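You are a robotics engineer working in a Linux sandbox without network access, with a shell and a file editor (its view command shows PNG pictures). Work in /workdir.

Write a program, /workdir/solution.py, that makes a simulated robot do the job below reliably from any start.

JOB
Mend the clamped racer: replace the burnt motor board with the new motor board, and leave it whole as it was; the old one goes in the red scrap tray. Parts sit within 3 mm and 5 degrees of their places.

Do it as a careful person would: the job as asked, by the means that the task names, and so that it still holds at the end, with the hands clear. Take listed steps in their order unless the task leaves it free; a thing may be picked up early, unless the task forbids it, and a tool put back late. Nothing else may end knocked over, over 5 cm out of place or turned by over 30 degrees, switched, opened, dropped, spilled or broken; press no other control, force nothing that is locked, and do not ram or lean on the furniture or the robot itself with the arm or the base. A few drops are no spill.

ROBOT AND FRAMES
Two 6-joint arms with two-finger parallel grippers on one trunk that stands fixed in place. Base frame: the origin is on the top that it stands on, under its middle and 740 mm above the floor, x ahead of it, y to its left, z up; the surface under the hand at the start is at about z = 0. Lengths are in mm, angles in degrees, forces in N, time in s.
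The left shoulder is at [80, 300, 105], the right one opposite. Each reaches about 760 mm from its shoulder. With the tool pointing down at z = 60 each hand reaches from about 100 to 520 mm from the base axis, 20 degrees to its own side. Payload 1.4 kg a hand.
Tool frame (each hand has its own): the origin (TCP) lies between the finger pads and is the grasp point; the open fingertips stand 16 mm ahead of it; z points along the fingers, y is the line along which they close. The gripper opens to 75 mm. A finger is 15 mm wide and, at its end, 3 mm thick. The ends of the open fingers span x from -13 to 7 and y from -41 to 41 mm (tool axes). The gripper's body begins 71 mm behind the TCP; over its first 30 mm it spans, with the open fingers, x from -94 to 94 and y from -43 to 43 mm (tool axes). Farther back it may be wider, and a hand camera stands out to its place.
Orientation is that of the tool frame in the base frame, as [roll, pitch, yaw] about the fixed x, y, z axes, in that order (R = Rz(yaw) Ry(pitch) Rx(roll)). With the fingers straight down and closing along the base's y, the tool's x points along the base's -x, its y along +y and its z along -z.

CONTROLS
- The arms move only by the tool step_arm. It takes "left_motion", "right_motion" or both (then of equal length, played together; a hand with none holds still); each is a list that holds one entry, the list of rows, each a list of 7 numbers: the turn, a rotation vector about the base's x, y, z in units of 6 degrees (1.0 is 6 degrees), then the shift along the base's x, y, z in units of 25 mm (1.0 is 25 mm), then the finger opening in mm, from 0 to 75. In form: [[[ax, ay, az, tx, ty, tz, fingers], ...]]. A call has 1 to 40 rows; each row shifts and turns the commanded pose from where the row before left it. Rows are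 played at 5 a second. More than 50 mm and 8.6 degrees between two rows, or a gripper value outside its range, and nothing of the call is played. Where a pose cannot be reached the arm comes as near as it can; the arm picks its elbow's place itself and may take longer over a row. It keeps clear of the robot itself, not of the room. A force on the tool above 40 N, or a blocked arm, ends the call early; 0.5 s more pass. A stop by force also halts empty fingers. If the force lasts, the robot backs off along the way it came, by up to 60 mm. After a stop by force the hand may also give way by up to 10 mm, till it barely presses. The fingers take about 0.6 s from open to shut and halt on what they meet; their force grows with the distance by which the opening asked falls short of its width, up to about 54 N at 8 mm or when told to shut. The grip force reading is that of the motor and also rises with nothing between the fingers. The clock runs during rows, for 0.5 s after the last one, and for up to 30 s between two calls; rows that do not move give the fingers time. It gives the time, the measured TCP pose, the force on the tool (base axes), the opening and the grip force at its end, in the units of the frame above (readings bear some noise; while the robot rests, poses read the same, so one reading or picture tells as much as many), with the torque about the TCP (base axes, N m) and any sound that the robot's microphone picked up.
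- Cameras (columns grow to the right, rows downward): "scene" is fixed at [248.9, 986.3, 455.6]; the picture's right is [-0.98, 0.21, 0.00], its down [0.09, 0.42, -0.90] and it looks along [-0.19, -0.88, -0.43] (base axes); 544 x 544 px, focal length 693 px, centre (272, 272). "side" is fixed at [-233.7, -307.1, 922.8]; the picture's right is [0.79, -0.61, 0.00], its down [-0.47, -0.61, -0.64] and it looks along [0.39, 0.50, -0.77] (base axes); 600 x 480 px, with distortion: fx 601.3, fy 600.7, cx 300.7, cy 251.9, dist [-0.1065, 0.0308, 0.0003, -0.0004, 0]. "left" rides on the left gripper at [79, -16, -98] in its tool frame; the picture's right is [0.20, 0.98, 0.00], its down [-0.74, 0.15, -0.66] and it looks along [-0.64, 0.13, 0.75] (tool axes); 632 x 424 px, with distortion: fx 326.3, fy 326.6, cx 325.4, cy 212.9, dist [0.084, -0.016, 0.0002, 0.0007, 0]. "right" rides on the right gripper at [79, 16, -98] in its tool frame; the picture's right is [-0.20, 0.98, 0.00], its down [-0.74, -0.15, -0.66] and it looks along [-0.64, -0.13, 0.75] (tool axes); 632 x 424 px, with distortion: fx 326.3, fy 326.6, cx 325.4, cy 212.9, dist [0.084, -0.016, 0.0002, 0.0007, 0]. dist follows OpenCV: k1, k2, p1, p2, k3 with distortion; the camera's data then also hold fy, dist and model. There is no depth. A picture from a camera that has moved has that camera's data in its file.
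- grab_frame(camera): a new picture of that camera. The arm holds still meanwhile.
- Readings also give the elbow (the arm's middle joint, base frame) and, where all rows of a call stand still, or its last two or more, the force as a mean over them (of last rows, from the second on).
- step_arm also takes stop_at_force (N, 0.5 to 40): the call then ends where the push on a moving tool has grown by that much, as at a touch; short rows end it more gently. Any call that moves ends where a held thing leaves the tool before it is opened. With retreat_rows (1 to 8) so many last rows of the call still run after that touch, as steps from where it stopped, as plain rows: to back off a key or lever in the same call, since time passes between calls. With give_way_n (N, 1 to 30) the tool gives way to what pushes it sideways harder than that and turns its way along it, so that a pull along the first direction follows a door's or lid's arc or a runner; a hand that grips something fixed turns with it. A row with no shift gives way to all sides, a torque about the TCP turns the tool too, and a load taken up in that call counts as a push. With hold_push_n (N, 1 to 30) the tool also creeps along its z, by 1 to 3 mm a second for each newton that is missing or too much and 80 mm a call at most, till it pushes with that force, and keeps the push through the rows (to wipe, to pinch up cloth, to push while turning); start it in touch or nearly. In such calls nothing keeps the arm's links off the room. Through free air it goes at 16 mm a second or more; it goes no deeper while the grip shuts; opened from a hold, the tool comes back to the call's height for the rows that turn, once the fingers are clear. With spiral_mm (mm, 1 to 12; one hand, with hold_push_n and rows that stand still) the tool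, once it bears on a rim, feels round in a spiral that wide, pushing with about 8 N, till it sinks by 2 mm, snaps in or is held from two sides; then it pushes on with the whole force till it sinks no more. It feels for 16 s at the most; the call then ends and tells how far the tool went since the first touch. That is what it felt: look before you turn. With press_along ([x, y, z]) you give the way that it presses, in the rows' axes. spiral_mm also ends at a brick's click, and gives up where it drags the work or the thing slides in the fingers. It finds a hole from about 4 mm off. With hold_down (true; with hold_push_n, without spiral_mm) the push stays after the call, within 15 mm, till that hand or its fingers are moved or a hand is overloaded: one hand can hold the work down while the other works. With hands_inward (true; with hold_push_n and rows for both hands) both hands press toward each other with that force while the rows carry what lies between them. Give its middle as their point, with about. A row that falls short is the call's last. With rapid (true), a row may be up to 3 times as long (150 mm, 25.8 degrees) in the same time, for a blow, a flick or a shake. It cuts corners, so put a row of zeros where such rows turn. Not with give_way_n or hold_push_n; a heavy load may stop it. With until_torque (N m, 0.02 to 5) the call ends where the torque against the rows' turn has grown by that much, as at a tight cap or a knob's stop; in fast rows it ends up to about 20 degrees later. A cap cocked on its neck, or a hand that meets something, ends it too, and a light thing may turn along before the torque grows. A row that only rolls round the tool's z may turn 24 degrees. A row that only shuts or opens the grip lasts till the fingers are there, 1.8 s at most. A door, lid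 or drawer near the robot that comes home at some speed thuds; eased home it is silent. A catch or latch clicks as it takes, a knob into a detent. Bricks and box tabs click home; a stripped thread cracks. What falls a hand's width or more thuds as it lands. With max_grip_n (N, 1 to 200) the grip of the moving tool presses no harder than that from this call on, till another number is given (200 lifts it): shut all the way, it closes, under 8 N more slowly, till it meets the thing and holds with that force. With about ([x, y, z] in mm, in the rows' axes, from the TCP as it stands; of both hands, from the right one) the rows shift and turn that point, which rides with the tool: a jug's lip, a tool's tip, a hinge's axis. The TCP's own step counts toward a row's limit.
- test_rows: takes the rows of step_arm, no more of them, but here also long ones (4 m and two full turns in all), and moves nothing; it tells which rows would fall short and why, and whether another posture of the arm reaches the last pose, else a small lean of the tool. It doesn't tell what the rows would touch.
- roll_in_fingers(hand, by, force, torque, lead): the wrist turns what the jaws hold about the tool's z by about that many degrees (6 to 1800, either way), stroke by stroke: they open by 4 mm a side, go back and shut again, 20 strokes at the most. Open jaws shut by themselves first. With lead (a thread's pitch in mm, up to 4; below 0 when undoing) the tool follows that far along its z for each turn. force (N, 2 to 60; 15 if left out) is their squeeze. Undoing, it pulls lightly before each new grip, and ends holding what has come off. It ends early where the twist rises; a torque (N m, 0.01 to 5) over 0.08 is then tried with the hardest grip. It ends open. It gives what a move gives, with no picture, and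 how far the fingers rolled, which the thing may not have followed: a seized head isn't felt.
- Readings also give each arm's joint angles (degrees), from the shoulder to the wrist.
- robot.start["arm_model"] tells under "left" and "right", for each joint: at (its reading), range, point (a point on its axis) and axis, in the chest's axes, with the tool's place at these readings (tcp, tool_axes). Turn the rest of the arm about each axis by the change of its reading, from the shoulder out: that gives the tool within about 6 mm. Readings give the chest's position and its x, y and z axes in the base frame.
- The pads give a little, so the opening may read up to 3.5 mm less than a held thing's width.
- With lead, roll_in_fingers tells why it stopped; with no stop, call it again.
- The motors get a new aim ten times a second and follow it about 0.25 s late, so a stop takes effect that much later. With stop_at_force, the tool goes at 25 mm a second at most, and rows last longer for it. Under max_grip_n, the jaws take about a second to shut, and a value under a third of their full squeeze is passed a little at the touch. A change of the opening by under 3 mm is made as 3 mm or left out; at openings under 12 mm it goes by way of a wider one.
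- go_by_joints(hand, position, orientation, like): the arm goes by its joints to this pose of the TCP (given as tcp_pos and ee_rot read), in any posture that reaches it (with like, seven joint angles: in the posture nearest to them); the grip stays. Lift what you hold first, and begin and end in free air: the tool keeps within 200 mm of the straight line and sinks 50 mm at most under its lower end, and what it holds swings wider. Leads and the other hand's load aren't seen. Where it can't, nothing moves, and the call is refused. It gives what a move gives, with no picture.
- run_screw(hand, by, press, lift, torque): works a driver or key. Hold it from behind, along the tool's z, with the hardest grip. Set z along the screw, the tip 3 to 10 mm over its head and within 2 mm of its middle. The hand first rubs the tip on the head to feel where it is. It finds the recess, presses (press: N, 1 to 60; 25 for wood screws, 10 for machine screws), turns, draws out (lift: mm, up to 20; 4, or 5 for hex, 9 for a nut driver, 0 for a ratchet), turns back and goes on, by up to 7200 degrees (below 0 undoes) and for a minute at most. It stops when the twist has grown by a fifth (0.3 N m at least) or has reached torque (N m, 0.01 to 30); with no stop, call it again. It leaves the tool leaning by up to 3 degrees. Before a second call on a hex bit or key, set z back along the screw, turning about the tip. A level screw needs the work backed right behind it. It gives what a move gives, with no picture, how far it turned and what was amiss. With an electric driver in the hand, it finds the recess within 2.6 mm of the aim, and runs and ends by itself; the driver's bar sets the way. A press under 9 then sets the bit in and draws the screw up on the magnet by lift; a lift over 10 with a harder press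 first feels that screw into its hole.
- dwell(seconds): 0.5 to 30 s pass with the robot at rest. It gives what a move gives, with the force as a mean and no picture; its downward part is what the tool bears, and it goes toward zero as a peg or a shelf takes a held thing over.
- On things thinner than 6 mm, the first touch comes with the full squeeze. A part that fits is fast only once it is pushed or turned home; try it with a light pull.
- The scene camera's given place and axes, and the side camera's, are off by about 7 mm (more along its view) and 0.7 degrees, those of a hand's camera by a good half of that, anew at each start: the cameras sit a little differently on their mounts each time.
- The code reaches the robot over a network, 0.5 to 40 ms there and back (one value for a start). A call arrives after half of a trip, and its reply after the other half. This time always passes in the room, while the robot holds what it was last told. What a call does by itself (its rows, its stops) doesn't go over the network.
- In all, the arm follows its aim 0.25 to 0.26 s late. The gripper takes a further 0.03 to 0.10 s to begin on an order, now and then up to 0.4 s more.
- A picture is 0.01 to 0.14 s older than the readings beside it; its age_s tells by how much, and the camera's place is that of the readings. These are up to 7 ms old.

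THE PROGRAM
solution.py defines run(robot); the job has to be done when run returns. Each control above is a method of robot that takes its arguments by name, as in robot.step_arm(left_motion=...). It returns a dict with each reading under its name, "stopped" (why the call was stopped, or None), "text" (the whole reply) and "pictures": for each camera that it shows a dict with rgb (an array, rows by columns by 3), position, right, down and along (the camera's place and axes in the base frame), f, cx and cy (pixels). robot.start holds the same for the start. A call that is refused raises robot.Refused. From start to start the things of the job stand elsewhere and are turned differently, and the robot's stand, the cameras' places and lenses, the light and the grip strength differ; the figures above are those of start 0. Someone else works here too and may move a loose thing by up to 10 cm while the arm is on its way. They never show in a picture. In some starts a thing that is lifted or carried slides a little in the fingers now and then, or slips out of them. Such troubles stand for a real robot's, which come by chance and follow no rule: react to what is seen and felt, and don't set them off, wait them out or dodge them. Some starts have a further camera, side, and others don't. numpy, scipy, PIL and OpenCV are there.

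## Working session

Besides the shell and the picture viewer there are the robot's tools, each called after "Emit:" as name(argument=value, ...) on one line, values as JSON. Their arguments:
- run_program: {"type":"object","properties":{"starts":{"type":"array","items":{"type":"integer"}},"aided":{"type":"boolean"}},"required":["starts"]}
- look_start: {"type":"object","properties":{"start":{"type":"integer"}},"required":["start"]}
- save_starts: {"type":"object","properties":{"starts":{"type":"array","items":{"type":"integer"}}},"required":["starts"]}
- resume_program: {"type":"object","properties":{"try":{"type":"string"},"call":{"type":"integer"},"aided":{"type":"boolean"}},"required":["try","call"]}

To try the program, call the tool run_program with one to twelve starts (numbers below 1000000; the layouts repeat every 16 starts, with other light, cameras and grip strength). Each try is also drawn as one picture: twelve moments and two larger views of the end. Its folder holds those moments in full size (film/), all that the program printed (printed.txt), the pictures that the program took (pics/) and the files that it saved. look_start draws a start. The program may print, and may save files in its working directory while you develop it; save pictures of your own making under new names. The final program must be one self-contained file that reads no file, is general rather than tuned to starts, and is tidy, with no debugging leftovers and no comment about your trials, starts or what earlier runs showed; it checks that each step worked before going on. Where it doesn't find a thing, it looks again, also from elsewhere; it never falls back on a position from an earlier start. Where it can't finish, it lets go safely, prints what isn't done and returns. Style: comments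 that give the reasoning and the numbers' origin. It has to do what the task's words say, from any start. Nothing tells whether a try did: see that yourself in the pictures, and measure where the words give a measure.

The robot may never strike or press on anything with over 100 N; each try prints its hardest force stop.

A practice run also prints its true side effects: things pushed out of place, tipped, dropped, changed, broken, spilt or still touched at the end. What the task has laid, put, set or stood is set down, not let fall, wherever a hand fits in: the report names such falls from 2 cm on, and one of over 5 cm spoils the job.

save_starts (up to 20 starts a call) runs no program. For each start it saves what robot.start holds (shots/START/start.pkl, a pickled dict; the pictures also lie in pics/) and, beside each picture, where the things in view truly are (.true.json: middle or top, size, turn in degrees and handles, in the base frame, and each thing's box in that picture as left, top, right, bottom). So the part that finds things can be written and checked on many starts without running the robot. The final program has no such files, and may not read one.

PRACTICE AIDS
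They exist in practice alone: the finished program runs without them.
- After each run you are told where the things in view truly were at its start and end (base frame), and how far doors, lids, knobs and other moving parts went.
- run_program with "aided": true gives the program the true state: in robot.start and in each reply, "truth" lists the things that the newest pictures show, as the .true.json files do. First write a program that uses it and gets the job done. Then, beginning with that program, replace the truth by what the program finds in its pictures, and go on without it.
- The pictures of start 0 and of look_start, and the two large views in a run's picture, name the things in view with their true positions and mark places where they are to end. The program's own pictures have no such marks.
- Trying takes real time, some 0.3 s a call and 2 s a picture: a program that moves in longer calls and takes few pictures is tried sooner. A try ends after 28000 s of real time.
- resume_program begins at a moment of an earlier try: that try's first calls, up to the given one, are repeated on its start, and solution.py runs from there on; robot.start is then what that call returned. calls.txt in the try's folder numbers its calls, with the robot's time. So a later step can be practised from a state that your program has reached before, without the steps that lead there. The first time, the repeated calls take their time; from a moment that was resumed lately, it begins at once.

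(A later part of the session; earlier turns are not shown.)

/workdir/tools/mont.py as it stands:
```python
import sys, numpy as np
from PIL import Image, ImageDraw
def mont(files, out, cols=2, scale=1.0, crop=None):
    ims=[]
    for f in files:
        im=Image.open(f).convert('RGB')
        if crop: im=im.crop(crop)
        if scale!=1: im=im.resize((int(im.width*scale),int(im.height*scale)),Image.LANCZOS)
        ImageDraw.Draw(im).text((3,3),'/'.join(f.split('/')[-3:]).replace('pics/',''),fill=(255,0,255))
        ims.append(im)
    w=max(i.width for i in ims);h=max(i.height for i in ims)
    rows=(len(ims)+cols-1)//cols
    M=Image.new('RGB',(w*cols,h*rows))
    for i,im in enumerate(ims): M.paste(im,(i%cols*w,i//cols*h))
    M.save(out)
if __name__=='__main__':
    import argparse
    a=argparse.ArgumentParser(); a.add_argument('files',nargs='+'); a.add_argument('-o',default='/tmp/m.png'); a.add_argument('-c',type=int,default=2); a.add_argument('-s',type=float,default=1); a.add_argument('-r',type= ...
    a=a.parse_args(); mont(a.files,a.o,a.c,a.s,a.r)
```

View /tmp/m.png

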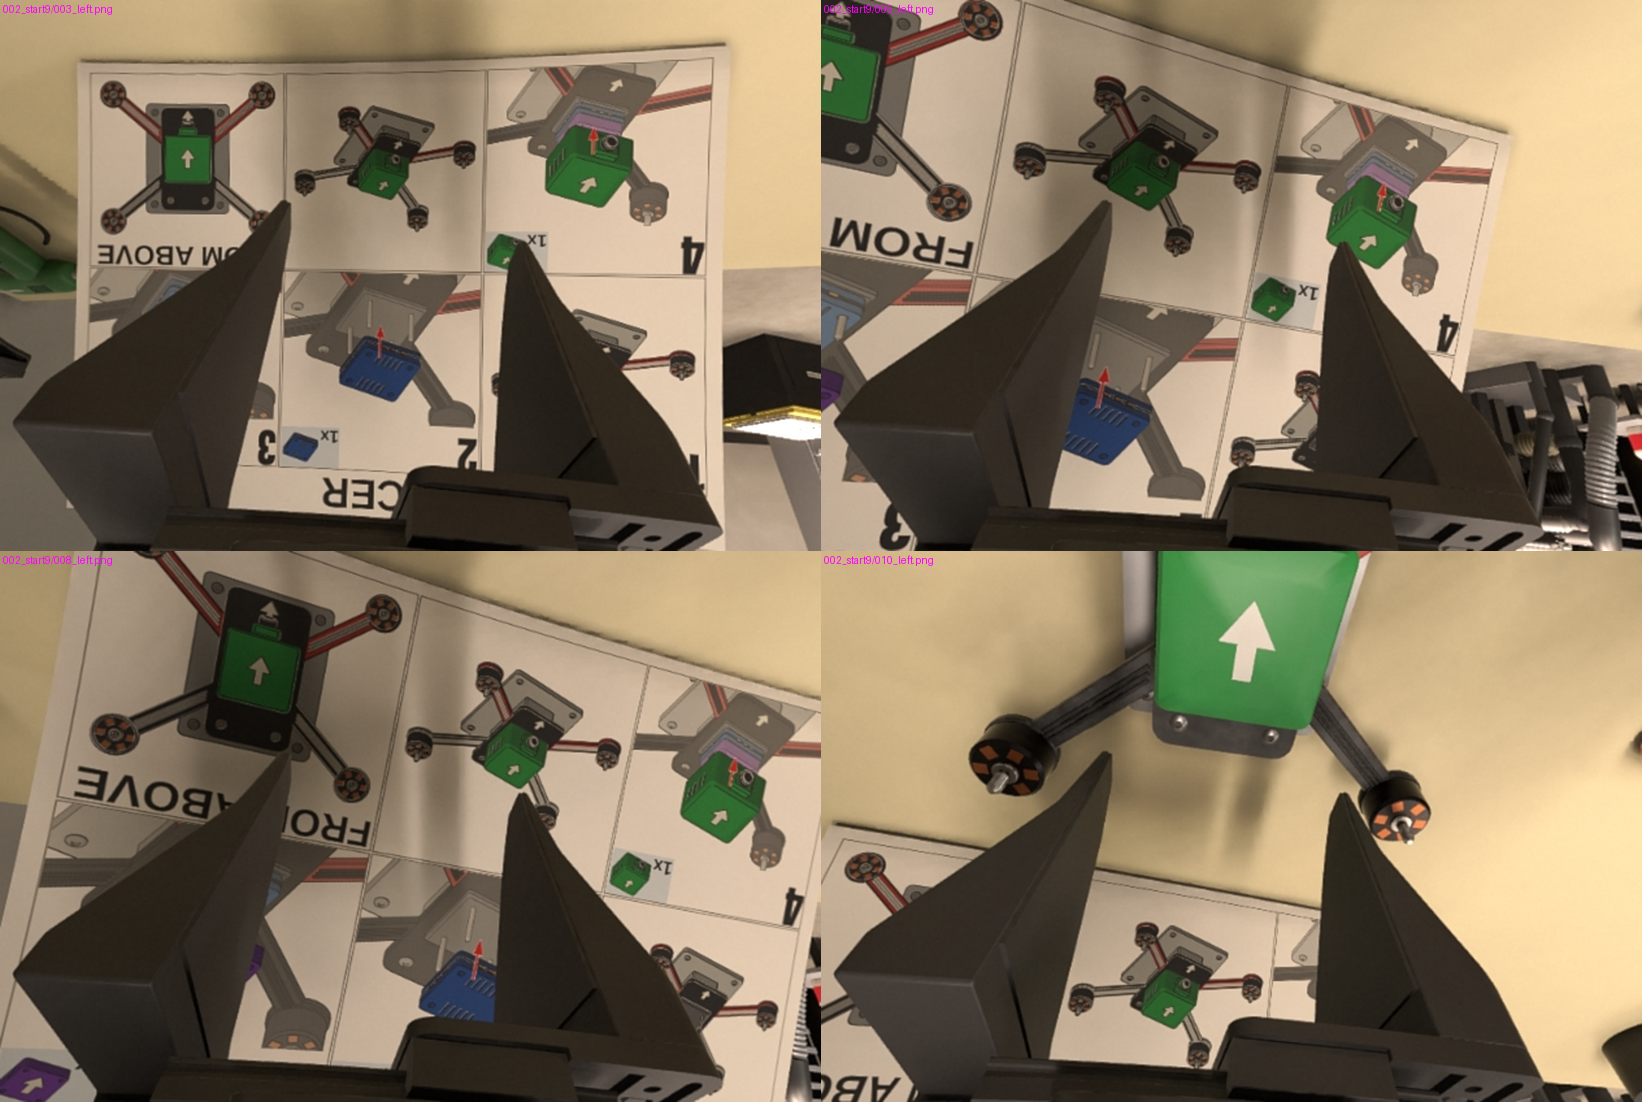

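```bash
cd /workdir; cat > kin.py <<'EOF'
import numpy as np
from scipy.spatial.transform import Rotation as Rot
def rotv(v): return Rot.from_rotvec(v, degrees=True).as_matrix()
def Rz(a): return rotv([0,0,a])
def Ry(a): return rotv([0,a,0])
def Rx(a): return rotv([a,0,0])
def down(yaw=0, pitch=0, roll=0):
    """yaw: direction in which the camera looks; pitch>0: fingers lean that way"""
    return Rz(yaw) @ Rx(roll) @ Ry(180-pitch)
J=[0,1,3,4,5,6]
class Kin:
    def __init__(s, start, h):
        m=start['arm_model'][h]; c=np.array(start['chest position'])
        s.q0=np.array(m['at'])[J]; s.ax=np.array(m['axis'])[J]; s.ax/=np.linalg.norm(s.ax,axis=1)[:,None]
        s.pt=np.array(m['point'])[J]+c; s.rng=np.array(m['range'])[J]
        s.p0=np.array(m['tcp'])+c; s.R0=Rot.from_matrix(np.array(m['tool_axes']).T).as_matrix()
    def fk(s,q,full=False):
        R=np.eye(3); t=np.zeros(3); axs=[];pts=[]
        for a,p,d in zip(s.ax,s.pt,np.array(q)-s.q0):
            axs.append(R@a); pts.append(R@p+t)
            Ri=rotv(a*d); t=t+R@(p-Ri@p); R=R@Ri
        if full: return R@s.p0+t,R@s.R0,np.array(axs),np.array(pts)
        return R@s.p0+t,R@s.R0
    def jac(s,q):
        p,R,a,pt=s.fk(q,True)
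        return p,R,np.vstack([np.cross(a,p-pt).T*np.pi/180,a.T])
    def ik(s,p,R,q=None):
        if q is None:
            q=s.q0.copy(); d=p-s.pt[0]; a=np.degrees(np.arctan2(d[1],d[0])); q[0]=a*s.ax[0][2]
            yaw=np.degrees(np.arctan2(-R[1,0],-R[0,0])); q[5]=((yaw-a+180)%360-180)*s.ax[5][2]
        q=np.array(q,float)
        for i in range(40):
            p1,R1,Jm=s.jac(q); e=np.r_[p-p1,Rot.from_matrix(R@R1.T).as_rotvec(degrees=True)]
            if np.abs(e).max()<0.02: break
            W=np.array([1,1,1,3,3,3.]); A=Jm*W[:,None]
            dq=np.linalg.solve(A.T@A+0.05*np.eye(6),A.T@(e*W)); dq*=min(1,20/np.abs(dq).max())
            q=np.clip(q+dq,s.rng[:,0],s.rng[:,1])
        return q,np.linalg.norm(e[:3]),np.linalg.norm(e[3:])
EOF
python3 -c "
from kin import *
import pickle
st=pickle.load(open('shots/0/start.pkl','rb'))
K=Kin(st,'left')
print(K.fk([62.3, 30.2, 84.3, 72.5, 98.1, -23.4])[0])
for z in [5,60,100,130,160,180]:
  print(z,[ (r,int(K.ik(np.array([60+r,300,z]),down())[1])) for r in [60,80,100,120,150,200,300,400,450,480,500,520,550]])
for r in [120,150,200,300,400,480]:
  print(r,[K.ik(np.array([60+r,300,z]),down())[0].round() for z in (5,60,130)])
"
```

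```text
[250.26217592  25.09667622  56.72281671]
5 [(60, 0), (80, 0), (100, 0), (120, 0), (150, 0), (200, 0), (300, 0), (400, 0), (450, 0), (480, 8), (500, 6), (520, 19), (550, 47)]
60 [(60, 0), (80, 0), (100, 0), (120, 0), (150, 0), (200, 0), (300, 0), (400, 0), (450, 14), (480, 38), (500, 20), (520, 12), (550, 35)]
100 [(60, 0), (80, 0), (100, 0), (120, 0), (150, 0), (200, 0), (300, 0), (400, 0), (450, 61), (480, 43), (500, 25), (520, 15), (550, 35)]
130 [(60, 5), (80, 0), (100, 0), (120, 0), (150, 0), (200, 0), (300, 0), (400, 24), (450, 73), (480, 43), (500, 26), (520, 18), (550, 37)]
160 [(60, 31), (80, 19), (100, 9), (120, 0), (150, 0), (200, 0), (300, 0), (400, 89), (450, 70), (480, 41), (500, 25), (520, 21), (550, 41)]
180 [(60, 50), (80, 38), (100, 27), (120, 19), (150, 9), (200, 0), (300, 12), (400, 103), (450, 67), (480, 39), (500, 25), (520, 23), (550, 45)]
120 [array([ -0., -18., 148.,  50.,  90.,  -0.]), array([ -0., -23., 138.,  65.,  90.,  -0.]), array([ -0., -24., 122.,  82.,  90.,  -0.])]
150 [array([ -0., -11., 143.,  48.,  90.,  -0.]), array([ -0., -16., 133.,  63.,  90.,  -0.]), array([ -0., -17., 118.,  79.,  90.,  -0.])]
200 [array([ -0.,   1., 132.,  47.,  90.,  -0.]), array([ -0.,  -4., 124.,  61.,  90.,  -0.]), array([ -0.,  -6., 109.,  77.,  90.,  -0.])]
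300 [array([ -0.,  21., 108.,  51.,  90.,  -0.]), array([ -0.,  17., 100.,  63.,  90.,  -0.]), array([-0., 16., 85., 79., 90., -0.])]
400 [array([-0., 42., 74., 64., 90., -0.]), array([-0., 41., 64., 75., 90., -0.]), array([-0., 44., 42., 88., 90., -0.])]
480 [array([-0., 74., 14., 88., 90., -0.]), array([-0., 63., 24., 86., 90., -0.]), array([-0., 56., 22., 83., 90., -0.])]
```

```bash
cd /workdir; cat > dev.py <<'EOF'
import os, sys, time, pickle
import numpy as np
from kin import *
np.set_printoptions(precision=1, suppress=True, linewidth=200)
def pose(r, h):
    return np.array(r[h+'_tcp_pos'], float), Rot.from_euler('xyz', r[h+'_ee_rot'], degrees=True).as_matrix()
def rvec(R): return Rot.from_matrix(R).as_rotvec(degrees=True)
class Dev:
    def __init__(s, robot):
        s.robot=robot; s.r=robot.start; s.g={h:75 for h in('left','right')}; s.shots=[]; s.log=[]
    def pose(s,h): return pose(s.r,h)
    def rows(s,h,rows,**kw):
        rows=[[float(x) for x in r] for r in rows]
        s.r=s.robot.step_arm(**{h+'_motion':[rows]},**kw)
        s.log.append((h,rows,kw,{k:v for k,v in s.r.items() if k!='pictures'}))
        return s.r
    def say(s,h,tag=''):
        r=s.r; p,R=s.pose(h)
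        extra=[l for l in r['text'].split('\n') if not l.startswith(('left_','right_','time_s','chest','left joints','right joints'))]
        print(tag,'t',r['time_s'],p,rvec(R@down().T),'F',r[h+'_wrist_force'],'M',r[h+'_moment'],'gap',r[h+'_finger_gap'],r[h+'_gripper_force'],r['stopped'] or '',extra or '')
    def rel(s,h,dp,rv=(0,0,0),g=None,step=30,n=None,tail=0,**kw):
        if g is not None: s.g[h]=g
        dp=np.array(dp,float); rv=np.array(rv,float)
        n=n or int(max(1,np.ceil(np.linalg.norm(dp)/step),np.ceil(np.linalg.norm(rv)/7)))
        return s.rows(h,[[*(rv/n/6),*(dp/n/25),s.g[h]]]*n+[[0]*6+[s.g[h]]]*tail,**kw)
    def move(s,h,p,R,g=None,**kw):
        p0,R0=s.pose(h)
        s.rel(h,np.array(p)-p0,rvec(R@R0.T),g,**kw); s.say(h,f'move {np.array(p,float)}')
    def grip(s,h,g,**kw):
        s.rel(h,[0,0,0],g=g,n=1,tail=2,**kw); s.say(h,f'grip {g}')
    def shot(s,c,tag=''):
        r=s.robot.grab_frame(camera=c); s.r=r
        d={k:v for k,v in r.items() if k!='pictures'}; d['pic']=r['pictures'][c]; d['tag']=tag; d['cam']=c
        s.shots.append(d); return d
    def save(s):
        pickle.dump(dict(shots=s.shots,log=s.log,start={k:v for k,v in s.robot.start.items()}),open('data.pkl','wb'))
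    def truth(s,name):
        t=s.r['truth']; t=t['things'] if isinstance(t,dict) else t
        for x in t:
            if x['name']==name: return x
    def tell(s):
        t=s.r['truth']; t=t['things'] if isinstance(t,dict) else t
        for x in t:
            if 'board' in x['name'] or 'drone' in x['name'] or 'contr' in x['name'] or x['name'] not in('leaflet','glue gun','duct tape','scrap tray','red scrap tray'): print('   ',x)
EOF
cat > solution.py <<'EOF'
import sys; sys.path.insert(0,'/workdir')
from dev import *
def run(robot):
    d=Dev(robot); h='left'
    d.move(h,[280,296,140],down())
    d.move(h,[200,60,140],down()); d.shot(h)
    d.move(h,[150,60,140],down()); d.shot(h)
    d.move(h,[174,-63,140],down(-30)); d.shot(h)
    d.move(h,[174,-63,80],down(-40)); d.shot(h)
    d.move(h,[174,-63,140],down(-40))
    d.move(h,[200,60,120],down(-90)); d.shot(h)
    d.move(h,[200,60,110],down(0)); d.shot(h)
    d.move(h,[200,60,90],down(0)); d.shot(h)
    d.move(h,[200,60,68],down(0)); d.shot(h)
    d.grip(h,0); d.shot(h)
    for i in range(6):
        d.rel(h,[0,0,3],tail=2); d.say(h,'up')
    d.shot(h); d.tell()
    d.rel(h,[0,0,50],step=10); d.say(h,'up'); d.shot(h); d.shot('side'); d.shot('scene'); d.tell()
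    d.save()
EOF
```

```text
(no output)
```

Emit:
run_program(starts=[9], aided=true)

```text
start 9: the program crashed; ended at 4 s after 3 calls; force stops 0; side effects: none; picture: runs/003_start9/film.png
truly, at the start (base frame, mm): new motor board middle [174.0, -63.0, 5.0], turned 50.0 degrees; drone canopy middle [197.0, 60.0, 58.0], turned -90.0 degrees; red scrap tray top [200.0, 350.0, 4.0], turned -90.0 degrees; scrap tray middle [200.0, 350.0, 13.0], turned -90.0 degrees; glue gun middle [565.0, -460.0, 18.0], turned -86.0 degrees; leaflet middle [492.0, 44.0, 133.0], turned -97.0 degrees; duct tape middle [565.0, 580.0, 24.0], turned -94.0 degrees
truly, at the end (base frame, mm): new motor board middle [174.0, -63.0, 5.0], turned 50.0 degrees; drone canopy middle [197.0, 60.0, 58.0], turned -90.0 degrees; red scrap tray top [200.0, 350.0, 4.0], turned -90.0 degrees; glue gun middle [565.0, -460.0, 18.0], turned -86.0 degrees; leaflet middle [492.0, 44.0, 133.0], turned -97.0 degrees; scrap tray middle [200.0, 350.0, 13.0], turned -90.0 degrees
move [280. 296. 140.] t 1.4 [282.3 296.2 139.5] [-0.2  0.  -0.2] F [1.9, 0.4, 0.8] M [-0.07, 0.02, -0.01] gap 75.1 0.0  
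move [200.  60. 140.] t 3.7 [197.1  60.7 141. ] [-0.5  0.5 -0.2] F [-1.4, 1.2, 0.3] M [-0.01, 0.05, 0.0] gap 75.1 0.0  
Traceback (most recent call last):
  File "solution.py", line 7, in run
    d.move(h,[150,60,140],down()); d.shot(h)
    ~~~~~~^^^^^^^^^^^^^^^^^^^^^^^
  File "/workdir/dev.py", line 27, in move
    p0,R0=s.pose(h)
          ~~~~~~^^^
  File "/workdir/dev.py", line 11, in pose
    def pose(s,h): return pose(s.r,h)
                          ~~~~^^^^^^^
  File "/workdir/dev.py", line 6, in pose
    return np.array(r[h+'_tcp_pos'], float), Rot.from_euler('xyz', r[h+'_ee_rot'], degrees=True).as_matrix()
                    ~^^^^^^^^^^^^^^
KeyError: 'left_tcp_pos'
```

```bash
cd /workdir; python3 - <<'EOF'
s=open('dev.py').read()
s=s.replace("""r=s.robot.grab_frame(camera=c); s.r=r
        d={k:v for k,v in r.items() if k!='pictures'};""","""r=s.robot.grab_frame(camera=c)
        if not s.shots: print(r.keys(), r['text'])
        s.r={**s.r,**r}
        d={k:v for k,v in s.r.items() if k!='pictures'};""")
open('dev.py','w').write(s)
EOF
```

```text
(no output)
```

Emit:
run_program(starts=[9], aided=true)

```text
start 9: the program ran to its end; ended at 25 s after 31 calls; force stops 0; side effects: mend canopy is still touched; picture: runs/004_start9/film.png
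truly, at the start (base frame, mm): new motor board middle [174.0, -63.0, 5.0], turned 50.0 degrees; drone canopy middle [197.0, 60.0, 58.0], turned -90.0 degrees; red scrap tray top [200.0, 350.0, 4.0], turned -90.0 degrees; scrap tray middle [200.0, 350.0, 13.0], turned -90.0 degrees; glue gun middle [565.0, -460.0, 18.0], turned -86.0 degrees; leaflet middle [492.0, 44.0, 133.0], turned -97.0 degrees; duct tape middle [565.0, 580.0, 24.0], turned -94.0 degrees
truly, at the end (base frame, mm): new motor board middle [174.0, -63.0, 5.0], turned 50.0 degrees; flight controller middle [205.0, 60.0, 59.0], turned -90.0 degrees; drone canopy middle [196.0, 62.0, 115.0], turned -90.0 degrees; burnt motor board middle [205.0, 60.0, 49.0], turned -90.0 degrees; red scrap tray top [200.0, 350.0, 4.0], turned -90.0 degrees; glue gun middle [565.0, -460.0, 18.0], turned -86.0 degrees; leaflet middle [492.0, 44.0, 133.0], turned -97.0 degrees; scrap tray middle [200.0, 350.0, 13.0], turned -90.0 degrees
04, 0.01] gap 75.1 0.1  
move [174. -63. 140.] t 8.2 [173.2 -61.1 131.2] [  0.4   0.2 -40.2] F [-1.2, 3.1, -1.4] M [-0.03, -0.03, 0.0] gap 75.1 0.1  ['left hand out of reach, approached as far as the arm can: row 2 (row 2: joint 4 at its end (1 is at the shoulder); short by 6.0 mm and 0.0 degrees)']
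move [200.  60. 120.] t 10.3 [198.1  55.8 116.9] [  0.2   1.  -90.3] F [0.5, -3.3, 1.2] M [0.01, -0.01, 0.01] gap 75.1 0.0  
move [200.  60. 110.] t 13.4 [199.9  61.2 110.2] [ 0.3 -0.1 -0.4] F [0.6, 0.3, -0.5] M [0.02, 0.0, 0.0] gap 75.1 0.0  
move [200.  60.  90.] t 14.2 [200.   59.8  92.3] [-0.3 -0.5 -0. ] F [2.1, -1.5, 0.6] M [0.0, 0.03, -0.02] gap 75.1 0.0  
move [200.  60.  68.] t 14.9 [200.5  58.7  71.4] [-0.2 -0.5  0.3] F [-0.3, 0.5, 0.1] M [0.04, 0.04, 0.01] gap 75.1 0.0  
grip 0 t 16.7 [200.4  58.6  69.9] [-0.5 -0.2  0.4] F [-0.1, 1.0, 2.3] M [0.02, -0.08, 0.04] gap 53.4 54.7  
up t 17.8 [200.5  59.   70. ] [-0.4 -0.2  0.4] F [-1.1, 0.1, -0.4] M [-0.01, -0.09, 0.08] gap 53.4 54.7  
up t 18.9 [200.5  59.9  70.5] [-0.3 -0.1  0.4] F [-1.2, 0.6, -3.2] M [-0.03, -0.1, 0.02] gap 53.4 55.1  
up t 20.0 [200.   60.2  73.6] [-0.   0.1  0.4] F [-1.0, 0.1, -1.1] M [-0.03, -0.02, 0.02] gap 53.4 54.7  ['heard: pop']
up t 21.1 [198.9  61.6  75.5] [0.4 0.4 0.4] F [-0.8, 0.3, -0.7] M [-0.01, -0.01, -0.01] gap 53.4 54.7  
up t 22.2 [199.5  61.3  78.4] [0.4 0.4 0.4] F [-1.0, 0.3, -0.6] M [-0.01, -0.04, 0.0] gap 53.4 54.6  
up t 23.4 [199.2  61.6  80.8] [0.5 0.5 0.4] F [-0.4, -0.3, -0.8] M [-0.01, -0.06, -0.02] gap 53.4 54.9  
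    {'name': 'new motor board', 'centre': [174.0, -63.0, 5.0], 'size': [42.0, 42.0, 10.0], 'yaw': 50.0, 'tilt': 0, 'foot_top_z': [0.0, 10.0]}
    {'name': 'drone canopy', 'centre': [195.0, 62.0, 69.0], 'size': [54.0, 70.0, 36.0], 'yaw': -90.0, 'tilt': 1, 'foot_top_z': [50.0, 87.0]}
up t 24.9 [199.9  61.6 127.6] [0.8 0.8 0.3] F [-0.3, -0.4, -1.6] M [-0.02, 0.01, 0.01] gap 53.4 55.4  
    {'name': 'new motor board', 'centre': [174.0, -63.0, 5.0], 'size': [42.0, 42.0, 10.0], 'yaw': 50.0, 'tilt': 0, 'foot_top_z': [0.0, 10.0]}
    {'name': 'flight controller', 'centre': [205.0, 60.0, 59.0], 'size': [40.0, 40.0, 10.0], 'yaw': -90.0, 'tilt': 0, 'foot_top_z': [54.0, 64.0]}
    {'name': 'drone canopy', 'centre': [196.0, 62.0, 115.0], 'size': [54.0, 70.0, 36.0], 'yaw': -90.0, 'tilt': 2, 'foot_top_z': [96.0, 135.0]}
    {'name': 'burnt motor board', 'centre': [205.0, 60.0, 49.0], 'size': [42.0, 42.0, 10.0], 'yaw': -90.0, 'tilt': 0, 'foot_top_z': [44.0, 54.0]}
```

```bash
cd /workdir; head -3 runs/004_start9/printed.txt | cut -c1-400; ls runs/004_start9/pics | grep png | tr '\n' ' '; F=($(ls runs/004_start9/pics/*_left.png)); python3 tools/mont.py ${F[1]} ${F[2]} ${F[4]} ${F[5]} ${F[7]} ${F[9]} ${F[10]} ${F[11]} -s 1.2
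```

```text
move [280. 296. 140.] t 1.4 [282.3 296.2 139.5] [-0.2  0.  -0.2] F [1.9, 0.4, 0.8] M [-0.07, 0.02, -0.01] gap 75.1 0.0  
move [200.  60. 140.] t 3.7 [197.1  60.7 141. ] [-0.5  0.5 -0.2] F [-1.4, 1.2, 0.3] M [-0.01, 0.05, 0.0] gap 75.1 0.0  
dict_keys(['stopped', 'text', 'taken', 'truth', 'pictures']) taken
000_left.png 000_right.png 000_scene.png 000_side.png 003_left.png 005_left.png 008_left.png 010_left.png 013_left.png 016_left.png 018_left.png 020_left.png 022_left.png 030_left.png 033_left.png 034_side.png 035_scene.png 
```

View /tmp/m.png

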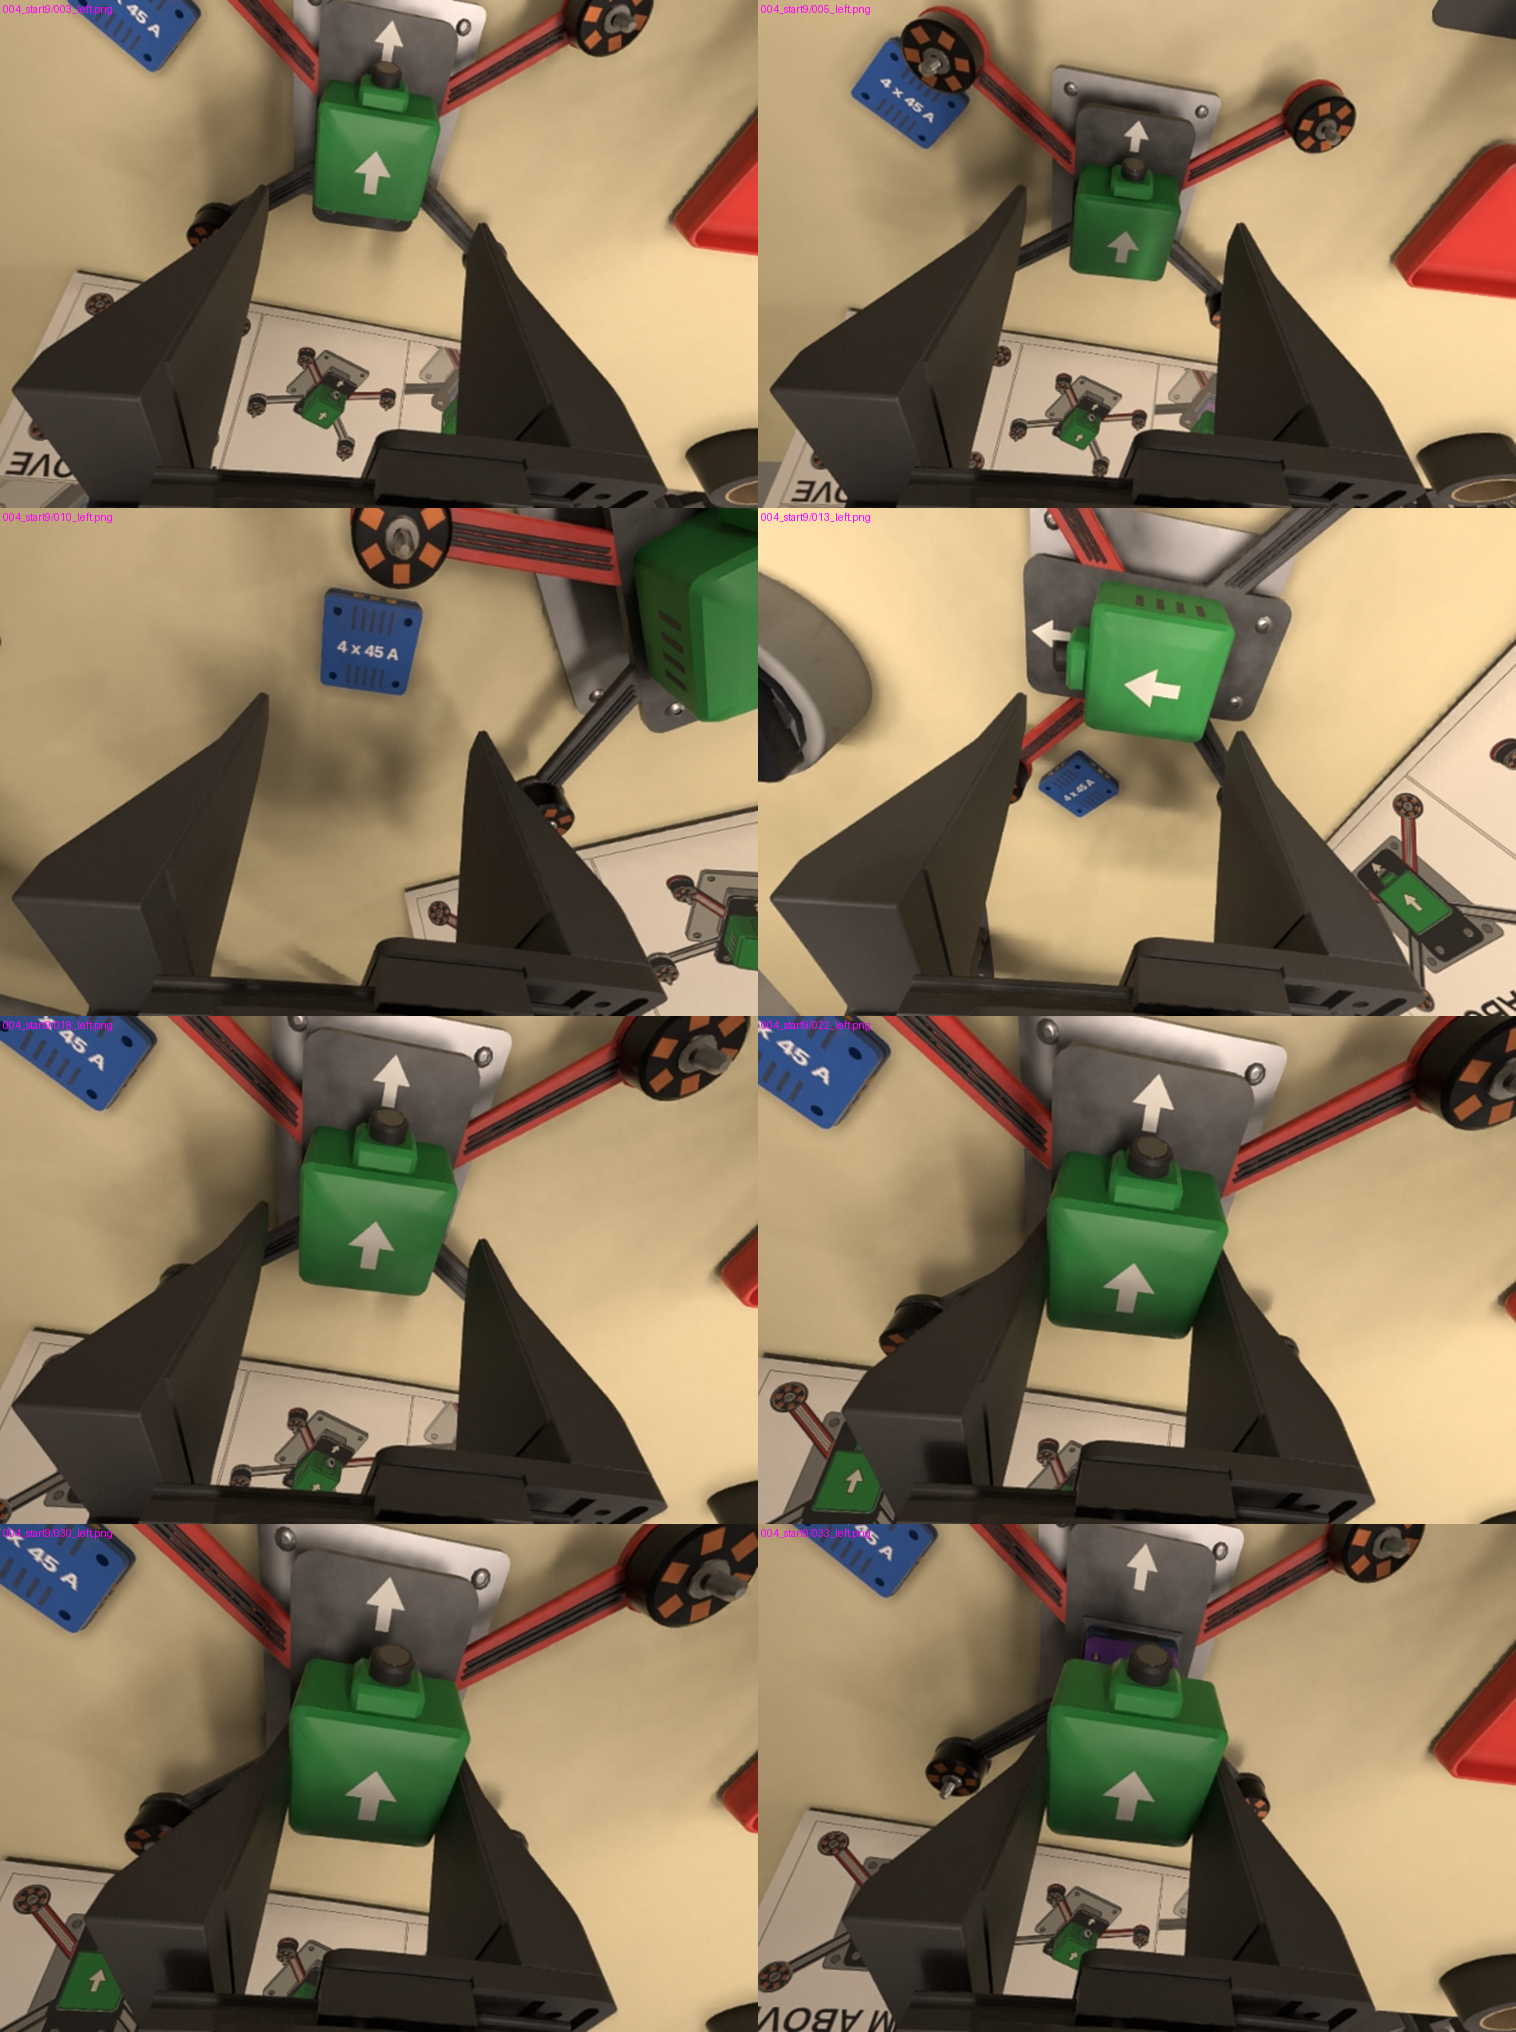

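```bash
cd /workdir; cat > solution.py <<'EOF'
import sys; sys.path.insert(0,'/workdir')
from dev import *
def run(robot):
    d=Dev(robot); h='left'
    def views(tag):
        for p,R in [([205,60,125],down()),([160,60,110],down()),([205,60,120],down(-50)),([205,60,120],down(-100)),([205,60,120],down(-50)),([205,60,120],down(45)),([235,60,120],down(0,-25)),([205,60,95],down())]:
            d.move(h,p,R); d.shot(h,tag)
    def put(x,y,z):
        d.move(h,[x,y,120],down()); d.move(h,[x,y,z+25],down())
        d.rel(h,[0,0,-40],step=4,stop_at_force=6); d.say(h,'down'); d.tell(); d.shot(h,'put')
        d.grip(h,75); d.rel(h,[0,0,40]); d.shot(h,'left'); d.tell(); d.move(h,[x,y,120],down())
    def pull():
        d.grip(h,0); d.shot(h,'held')
        for i in range(8):
            d.rel(h,[0,0,3],tail=2); d.say(h,'up')
        d.rel(h,[0,0,40],step=10); d.say(h,'up'); d.shot(h,'held');  d.tell()
    d.move(h,[280,296,140],down())
    d.move(h,[205,60,130],down());d.move(h,[205,60,100],down())
    d.move(h,[205,60,68],down(0)); pull()
    put(310,240,30)
    views('fc')
    d.move(h,[205,60,72],down(0)); d.move(h,[205,60,71],down(0)); d.shot(h,'pre'); pull()
    put(230,215,15)
    views('burnt')
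    d.move(h,[205,60,62],down(0)); d.move(h,[205,60,61],down(0)); d.shot(h,'pre'); pull()
    put(200,350,20)
    views('bare')
    d.save()
EOF
```

```text
(no output)
```

Emit:
run_program(starts=[9], aided=true)

```text
start 9: the program ran to its end; ended at 114 s after 118 calls; force stops 0; side effects: none; picture: runs/005_start9/film.png
truly, at the start (base frame, mm): new motor board middle [174.0, -63.0, 5.0], turned 50.0 degrees; drone canopy middle [197.0, 60.0, 58.0], turned -90.0 degrees; red scrap tray top [200.0, 350.0, 4.0], turned -90.0 degrees; scrap tray middle [200.0, 350.0, 13.0], turned -90.0 degrees; glue gun middle [565.0, -460.0, 18.0], turned -86.0 degrees; leaflet middle [492.0, 44.0, 133.0], turned -97.0 degrees; duct tape middle [565.0, 580.0, 24.0], turned -94.0 degrees
truly, at the end (base frame, mm): new motor board middle [174.0, -63.0, 5.0], turned 50.0 degrees; flight controller middle [229.0, 216.0, 15.0], turned -91.0 degrees; drone canopy middle [313.0, 246.0, 18.0], turned -77.0 degrees; burnt motor board middle [229.0, 216.0, 5.0], turned -91.0 degrees; red scrap tray top [200.0, 350.0, 4.0], turned -90.0 degrees; glue gun middle [565.0, -460.0, 18.0], turned -86.0 degrees; leaflet middle [492.0, 44.0, 133.0], turned -97.0 degrees; scrap tray middle [200.0, 350.0, 13.0], turned -90.0 degrees
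d', 'centre': [174.0, -63.0, 5.0], 'size': [42.0, 42.0, 10.0], 'yaw': 50.0, 'tilt': 0, 'foot_top_z': [0.0, 10.0]}
    {'name': 'flight controller', 'centre': [229.0, 216.0, 15.0], 'size': [40.0, 40.0, 10.0], 'yaw': -91.0, 'tilt': 0, 'foot_top_z': [10.0, 20.0]}
    {'name': 'drone canopy', 'centre': [313.0, 246.0, 18.0], 'size': [54.0, 70.0, 36.0], 'yaw': -77.0, 'tilt': 0, 'foot_top_z': [0.0, 36.0]}
    {'name': 'burnt motor board', 'centre': [229.0, 216.0, 5.0], 'size': [42.0, 42.0, 10.0], 'yaw': -91.0, 'tilt': 0, 'foot_top_z': [0.0, 10.0]}
grip 75 t 96.0 [200.5 349.5  61.5] [ 0.  -0.2  0.1] F [0.4, 0.5, 0.1] M [-0.03, 0.01, -0.02] gap 75.1 0.1  
    {'name': 'new motor board', 'centre': [174.0, -63.0, 5.0], 'size': [42.0, 42.0, 10.0], 'yaw': 50.0, 'tilt': 0, 'foot_top_z': [0.0, 10.0]}
    {'name': 'flight controller', 'centre': [229.0, 216.0, 15.0], 'size': [40.0, 40.0, 10.0], 'yaw': -91.0, 'tilt': 0, 'foot_top_z': [10.0, 20.0]}
    {'name': 'drone canopy', 'centre': [313.0, 246.0, 18.0], 'size': [54.0, 70.0, 36.0], 'yaw': -77.0, 'tilt': 0, 'foot_top_z': [0.0, 36.0]}
    {'name': 'burnt motor board', 'centre': [229.0, 216.0, 5.0], 'size': [42.0, 42.0, 10.0], 'yaw': -91.0, 'tilt': 0, 'foot_top_z': [0.0, 10.0]}
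move [200. 350. 120.] t 97.7 [200.5 349.9 119.2] [-0.  -0.1 -0.1] F [-0.6, -0.8, -0.9] M [0.02, -0.03, 0.01] gap 75.1 0.1  
move [205.  60. 125.] t 100.2 [205.2  59.9 129.3] [-0.7 -0.6 -0.2] F [-1.8, 1.6, -1.9] M [-0.04, -0.03, -0.02] gap 75.1 0.1  
move [160.  60. 110.] t 101.1 [161.8  58.4 108.9] [0.6 0.3 0.2] F [0.3, -2.3, 1.0] M [0.04, 0.02, -0.03] gap 75.1 0.1  
move [205.  60. 120.] t 103.2 [203.   61.9 121.2] [  0.   -0.5 -49.8] F [-2.0, 2.6, -1.3] M [-0.01, -0.01, 0.03] gap 75.1 0.1  
move [205.  60. 120.] t 105.4 [207.4  58.9 117. ] [  0.1   0.7 -99.8] F [0.5, -2.2, 1.1] M [-0.03, 0.02, 0.0] gap 75.1 0.1  
move [205.  60. 120.] t 107.5 [202.7  60.4 121.4] [ -0.1  -0.3 -51. ] F [-0.6, -0.4, -0.4] M [-0.02, 0.01, -0.04] gap 75.1 0.1  
move [205.  60. 120.] t 110.8 [205.9  59.4 118.9] [ 0.6 -0.1 44.6] F [1.4, -1.7, -0.1] M [0.02, -0.02, -0.02] gap 75.1 0.0  
move [235.  60. 120.] t 112.9 [229.5  61.4 119.3] [-0.3 21.3  7. ] F [-0.2, 0.0, -0.3] M [0.02, 0.0, 0.04] gap 75.1 0.1  ['left hand out of reach, approached as far as the arm can: row 8 (row 8: joint 4 at its end (1 is at the shoulder); short by 4.0 mm and 5.0 degrees)']
move [205.  60.  95.] t 114.3 [206.8  59.5  92.4] [0.  0.8 0. ] F [0.8, -0.5, 0.1] M [-0.04, 0.05, 0.01] gap 75.1 0.1
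```

```bash
cd /workdir; grep -vE "^move|new motor" runs/005_start9/printed.txt | cut -c1-190 | sed -n 2,52p; python3 - <<'EOF'
import pickle
D=pickle.load(open('runs/005_start9/data.pkl','rb'))
print([(i,s['tag']) for i,s in enumerate(D['shots'])])
EOF
ls runs/005_start9/pics | grep left.png | tr '\n' ' '
```

```text
dict_keys(['stopped', 'text', 'taken', 'truth', 'pictures']) taken
up t 8.3 [203.5  58.9  66.2] [ 0.2 -0.1  0.1] F [-0.9, 1.0, -0.9] M [-0.2, 0.02, 0.06] gap 53.4 54.2  
up t 9.5 [203.7  59.3  66.2] [0.3 0.  0.2] F [-0.6, 1.6, -3.5] M [-0.27, 0.0, 0.08] gap 53.4 54.7  
up t 10.6 [203.1  60.7  70.4] [0.8 0.3 0.3] F [-0.2, -0.2, -1.5] M [-0.04, 0.02, 0.0] gap 53.4 54.9  ['heard: pop']
up t 11.7 [202.5  61.7  72.4] [1.1 0.5 0.2] F [0.4, 0.4, -2.1] M [-0.03, 0.02, 0.0] gap 53.4 55.0  
up t 12.8 [202.5  61.6  75.6] [1.1 0.6 0.2] F [-0.1, 0.7, -0.8] M [-0.02, 0.01, -0.02] gap 53.4 54.5  
up t 13.9 [202.6  61.8  77.6] [1.3 0.7 0.2] F [0.8, -0.1, -0.5] M [-0.02, 0.02, 0.05] gap 53.4 55.2  
up t 15.0 [202.5  61.9  80.6] [1.3 0.7 0.2] F [0.3, -1.1, -1.5] M [-0.01, 0.0, 0.07] gap 53.4 54.7  
up t 16.1 [202.2  62.1  83.2] [1.3 0.7 0.2] F [0.5, -0.3, -0.8] M [-0.02, 0.0, 0.0] gap 53.4 54.9  
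up t 17.4 [203.2  62.3 122.5] [1.4 0.7 0.2] F [0.7, 0.3, -1.1] M [-0.06, 0.01, 0.04] gap 53.4 55.3  
    {'name': 'flight controller', 'centre': [205.0, 60.0, 59.0], 'size': [40.0, 40.0, 10.0], 'yaw': -90.0, 'tilt': 0, 'foot_top_z': [54.0, 64.0]}
    {'name': 'drone canopy', 'centre': [195.0, 62.0, 114.0], 'size': [54.0, 70.0, 36.0], 'yaw': -90.0, 'tilt': 1, 'foot_top_z': [95.0, 133.0]}
    {'name': 'burnt motor board', 'centre': [205.0, 60.0, 49.0], 'size': [42.0, 42.0, 10.0], 'yaw': -90.0, 'tilt': 0, 'foot_top_z': [44.0, 54.0]}
down t 21.0 [314.4 237.7  57.6] [-0.4 -1.  -0.3] F [2.0, -0.1, 0.8] M [0.0, 0.01, -0.01] gap 0.0 42.7 stopped in row 1 (left hand): the held thing left the tool; the commanded pose is now th
    {'name': 'flight controller', 'centre': [205.0, 60.0, 59.0], 'size': [40.0, 40.0, 10.0], 'yaw': -90.0, 'tilt': 0, 'foot_top_z': [54.0, 64.0]}
    {'name': 'drone canopy', 'centre': [313.0, 246.0, 18.0], 'size': [54.0, 70.0, 36.0], 'yaw': -77.0, 'tilt': 0, 'foot_top_z': [0.0, 36.0]}
    {'name': 'burnt motor board', 'centre': [205.0, 60.0, 49.0], 'size': [42.0, 42.0, 10.0], 'yaw': -90.0, 'tilt': 0, 'foot_top_z': [44.0, 54.0]}
grip 75 t 22.6 [314.3 237.8  57.6] [-0.4 -0.9 -0.3] F [-0.3, 0.8, 0.6] M [0.01, -0.01, 0.02] gap 75.1 0.1  
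    {'name': 'drone canopy', 'centre': [313.0, 246.0, 18.0], 'size': [54.0, 70.0, 36.0], 'yaw': -77.0, 'tilt': 0, 'foot_top_z': [0.0, 36.0]}
grip 0 t 43.2 [204.6  58.4  70.5] [-0.6 -0.2  0.1] F [1.2, -0.2, 0.4] M [0.0, 0.01, 0.0] gap 40.9 55.1  
up t 44.3 [204.3  58.9  70.7] [-0.5 -0.2  0.1] F [0.3, -1.1, -1.4] M [-0.04, -0.01, -0.01] gap 40.9 54.9  
up t 45.4 [204.1  59.1  72.7] [-0.4 -0.1  0.1] F [-0.5, 1.2, -0.5] M [-0.05, 0.0, 0.0] gap 40.9 55.3  
up t 46.5 [204.2  59.3  75.1] [-0.3 -0.   0.1] F [-0.5, 0.9, -0.6] M [-0.02, 0.0, -0.03] gap 40.9 55.0  
up t 47.6 [204.1  58.9  78.3] [-0.1  0.1  0.2] F [-0.1, 0.4, -1.2] M [-0.03, -0.01, 0.01] gap 40.9 54.8  
up t 48.8 [204.   59.1  81.1] [-0.1  0.1  0.2] F [0.7, 0.2, -1.5] M [-0.06, 0.02, 0.01] gap 40.9 55.3  
up t 49.9 [204.2  59.1  83.4] [-0.1  0.1  0.2] F [0.1, -0.8, -1.5] M [-0.05, -0.02, -0.02] gap 40.9 54.6  
up t 51.0 [204.   59.3  87.1] [-0.1  0.1  0.2] F [0.8, -0.9, -1.5] M [-0.07, -0.01, 0.0] gap 40.9 55.4  
up t 52.1 [204.3  59.7  89.8] [-0.   0.2  0.2] F [-0.1, -0.2, -1.1] M [-0.06, 0.03, 0.02] gap 40.9 55.1  
up t 53.4 [203.8  61.1 129.5] [0.2 0.3 0.2] F [0.5, -0.4, -2.1] M [-0.05, -0.03, -0.03] gap 40.9 54.4  
    {'name': 'flight controller', 'centre': [204.0, 62.0, 118.0], 'size': [40.0, 40.0, 10.0], 'yaw': -90.0, 'tilt': 1, 'foot_top_z': [113.0, 123.0]}
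    {'name': 'drone canopy', 'centre': [313.0, 246.0, 18.0], 'size': [54.0, 70.0, 36.0], 'yaw': -77.0, 'tilt': 0, 'foot_top_z': [0.0, 36.0]}
    {'name': 'burnt motor board', 'centre': [204.0, 62.0, 108.0], 'size': [42.0, 42.0, 10.0], 'yaw': -90.0, 'tilt': 1, 'foot_top_z': [103.0, 113.0]}
down t 58.3 [229.4 215.6  23.5] [-0.2 -0.5 -0.1] F [-0.9, -0.7, 0.4] M [0.03, -0.02, 0.04] gap 40.9 54.7 stopped in row 8 (left hand): the force on the tool changed by as much as was asked; 
    {'name': 'flight controller', 'centre': [229.0, 216.0, 15.0], 'size': [40.0, 40.0, 10.0], 'yaw': -91.0, 'tilt': 0, 'foot_top_z': [10.0, 20.0]}
    {'name': 'drone canopy', 'centre': [313.0, 246.0, 18.0], 'size': [54.0, 70.0, 36.0], 'yaw': -77.0, 'tilt': 0, 'foot_top_z': [0.0, 36.0]}
    {'name': 'burnt motor board', 'centre': [229.0, 216.0, 5.0], 'size': [42.0, 42.0, 10.0], 'yaw': -91.0, 'tilt': 0, 'foot_top_z': [0.0, 10.0]}
grip 75 t 59.6 [229.  215.6  23.2] [-0.2 -0.3 -0.1] F [-0.6, -0.9, -0.6] M [0.03, -0.03, 0.06] gap 74.8 0.0  
    {'name': 'flight controller', 'centre': [229.0, 216.0, 15.0], 'size': [40.0, 40.0, 10.0], 'yaw': -91.0, 'tilt': 0, 'foot_top_z': [10.0, 20.0]}
    {'name': 'drone canopy', 'centre': [313.0, 246.0, 18.0], 'size': [54.0, 70.0, 36.0], 'yaw': -77.0, 'tilt': 0, 'foot_top_z': [0.0, 36.0]}
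    {'name': 'burnt motor board', 'centre': [229.0, 216.0, 5.0], 'size': [42.0, 42.0, 10.0], 'yaw': -91.0, 'tilt': 0, 'foot_top_z': [0.0, 10.0]}
grip 0 t 80.2 [205.2  58.   61.9] [-0.4 -0.4  0.4] F [0.1, -2.3, 1.8] M [0.61, -0.03, 0.01] gap 46.4 55.2  
up t 81.3 [205.4  58.6  62.1] [-0.3 -0.3  0.4] F [-0.4, -1.1, -1.0] M [0.42, -0.07, 0.08] gap 46.4 54.6  
up t 82.4 [205.3  59.   62.3] [-0.2 -0.3  0.5] F [-1.3, -0.4, -3.8] M [0.43, -0.09, 0.06] gap 46.4 54.8  
up t 83.5 [205.3  59.1  62.5] [-0.1 -0.4  0.6] F [-1.7, -1.9, -4.4] M [0.44, -0.03, 0.04] gap 46.4 54.3  
up t 84.7 [205.3  59.5  62.5] [-0.1 -0.4  0.6] F [-1.7, -1.0, -8.2] M [0.45, -0.06, 0.04] gap 46.4 53.4  
up t 85.8 [205.2  59.4  62.8] [ 0.1 -0.6  0.7] F [-0.7, -1.5, -9.5] M [0.48, -0.04, 0.06] gap 46.1 53.3  
up t 86.9 [205.2  59.4  62.9] [ 0.1 -0.6  0.7] F [-2.6, -0.5, -11.2] M [0.51, -0.05, 0.08] gap 46.1 53.4  
up t 88.0 [205.5  59.2  63.1] [ 0.3 -0.7  0.8] F [-2.7, -2.4, -13.8] M [0.51, -0.06, 0.05] gap 45.8 51.7  
up t 89.1 [205.6  59.1  63.3] [ 0.5 -0.8  0.8] F [-3.2, -1.0, -15.3] M [0.52, -0.07, 0.08] gap 45.8 51.3  
up t 90.2 [203.6  62.1 108.2] [ 0.2 -1.   0.1] F [-0.9, 1.2, -1.1] M [0.01, -0.05, 0.01] gap 0.0 42.3 stopped in row 3 (left hand): the held thing left the tool; the commanded pose is now th
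    {'name': 'flight controller', 'centre': [229.0, 216.0, 15.0], 'size': [40.0, 40.0, 10.0], 'yaw': -91.0, 'tilt': 0, 'foot_top_z': [10.0, 20.0]}
[(0, 'held'), (1, 'held'), (2, 'put'), (3, 'left'), (4, 'fc'), (5, 'fc'), (6, 'fc'), (7, 'fc'), (8, 'fc'), (9, 'fc'), (10, 'fc'), (11, 'fc'), (12, 'pre'), (13, 'held'), (14, 'held'), (15, 'put'), (16, 'left'), (17, 'burnt'), (18, 'burnt'), (19, 'burnt'), (20, 'burnt'), (21, 'burnt'), (22, 'burnt'), (23, 'burnt'), (24, 'burnt'), (25, 'pre'), (26, 'held'), (27, 'held'), (28, 'put'), (29, 'left'), (30, 'bare'), (31, 'bare'), (32, 'bare'), (33, 'bare'), (34, 'bare'), (35, 'bare'), (36, 'bare'), (37, 'bare')]
000_left.png 007_left.png 019_left.png 023_left.png 027_left.png 030_left.png 032_left.png 035_left.png 037_left.png 039_left.png 042_left.png 044_left.png 046_left.png 049_left.png 052_left.png 063_left.png 068_left.png 072_left.png 075_left.png 077_left.png 080_left.png 082_left.png 084_left.png 087_left.png 089_left.png 091_left.png 095_left.png 097_left.png 109_left.png 113_left.png 117_left.png 120_left.png 123_left.png 125_left.png 127_left.png 130_left.png 132_left.png 134_left.png 137_left.png 
```

```bash
cd /workdir; P=runs/005_start9/pics; python3 tools/mont.py $P/030_left.png $P/035_left.png $P/046_left.png $P/052_left.png $P/063_left.png $P/072_left.png $P/080_left.png $P/091_left.png $P/084_left.png -c 3 -s 1.6 -r 130 0 490 330
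```

```text
(no output)
```

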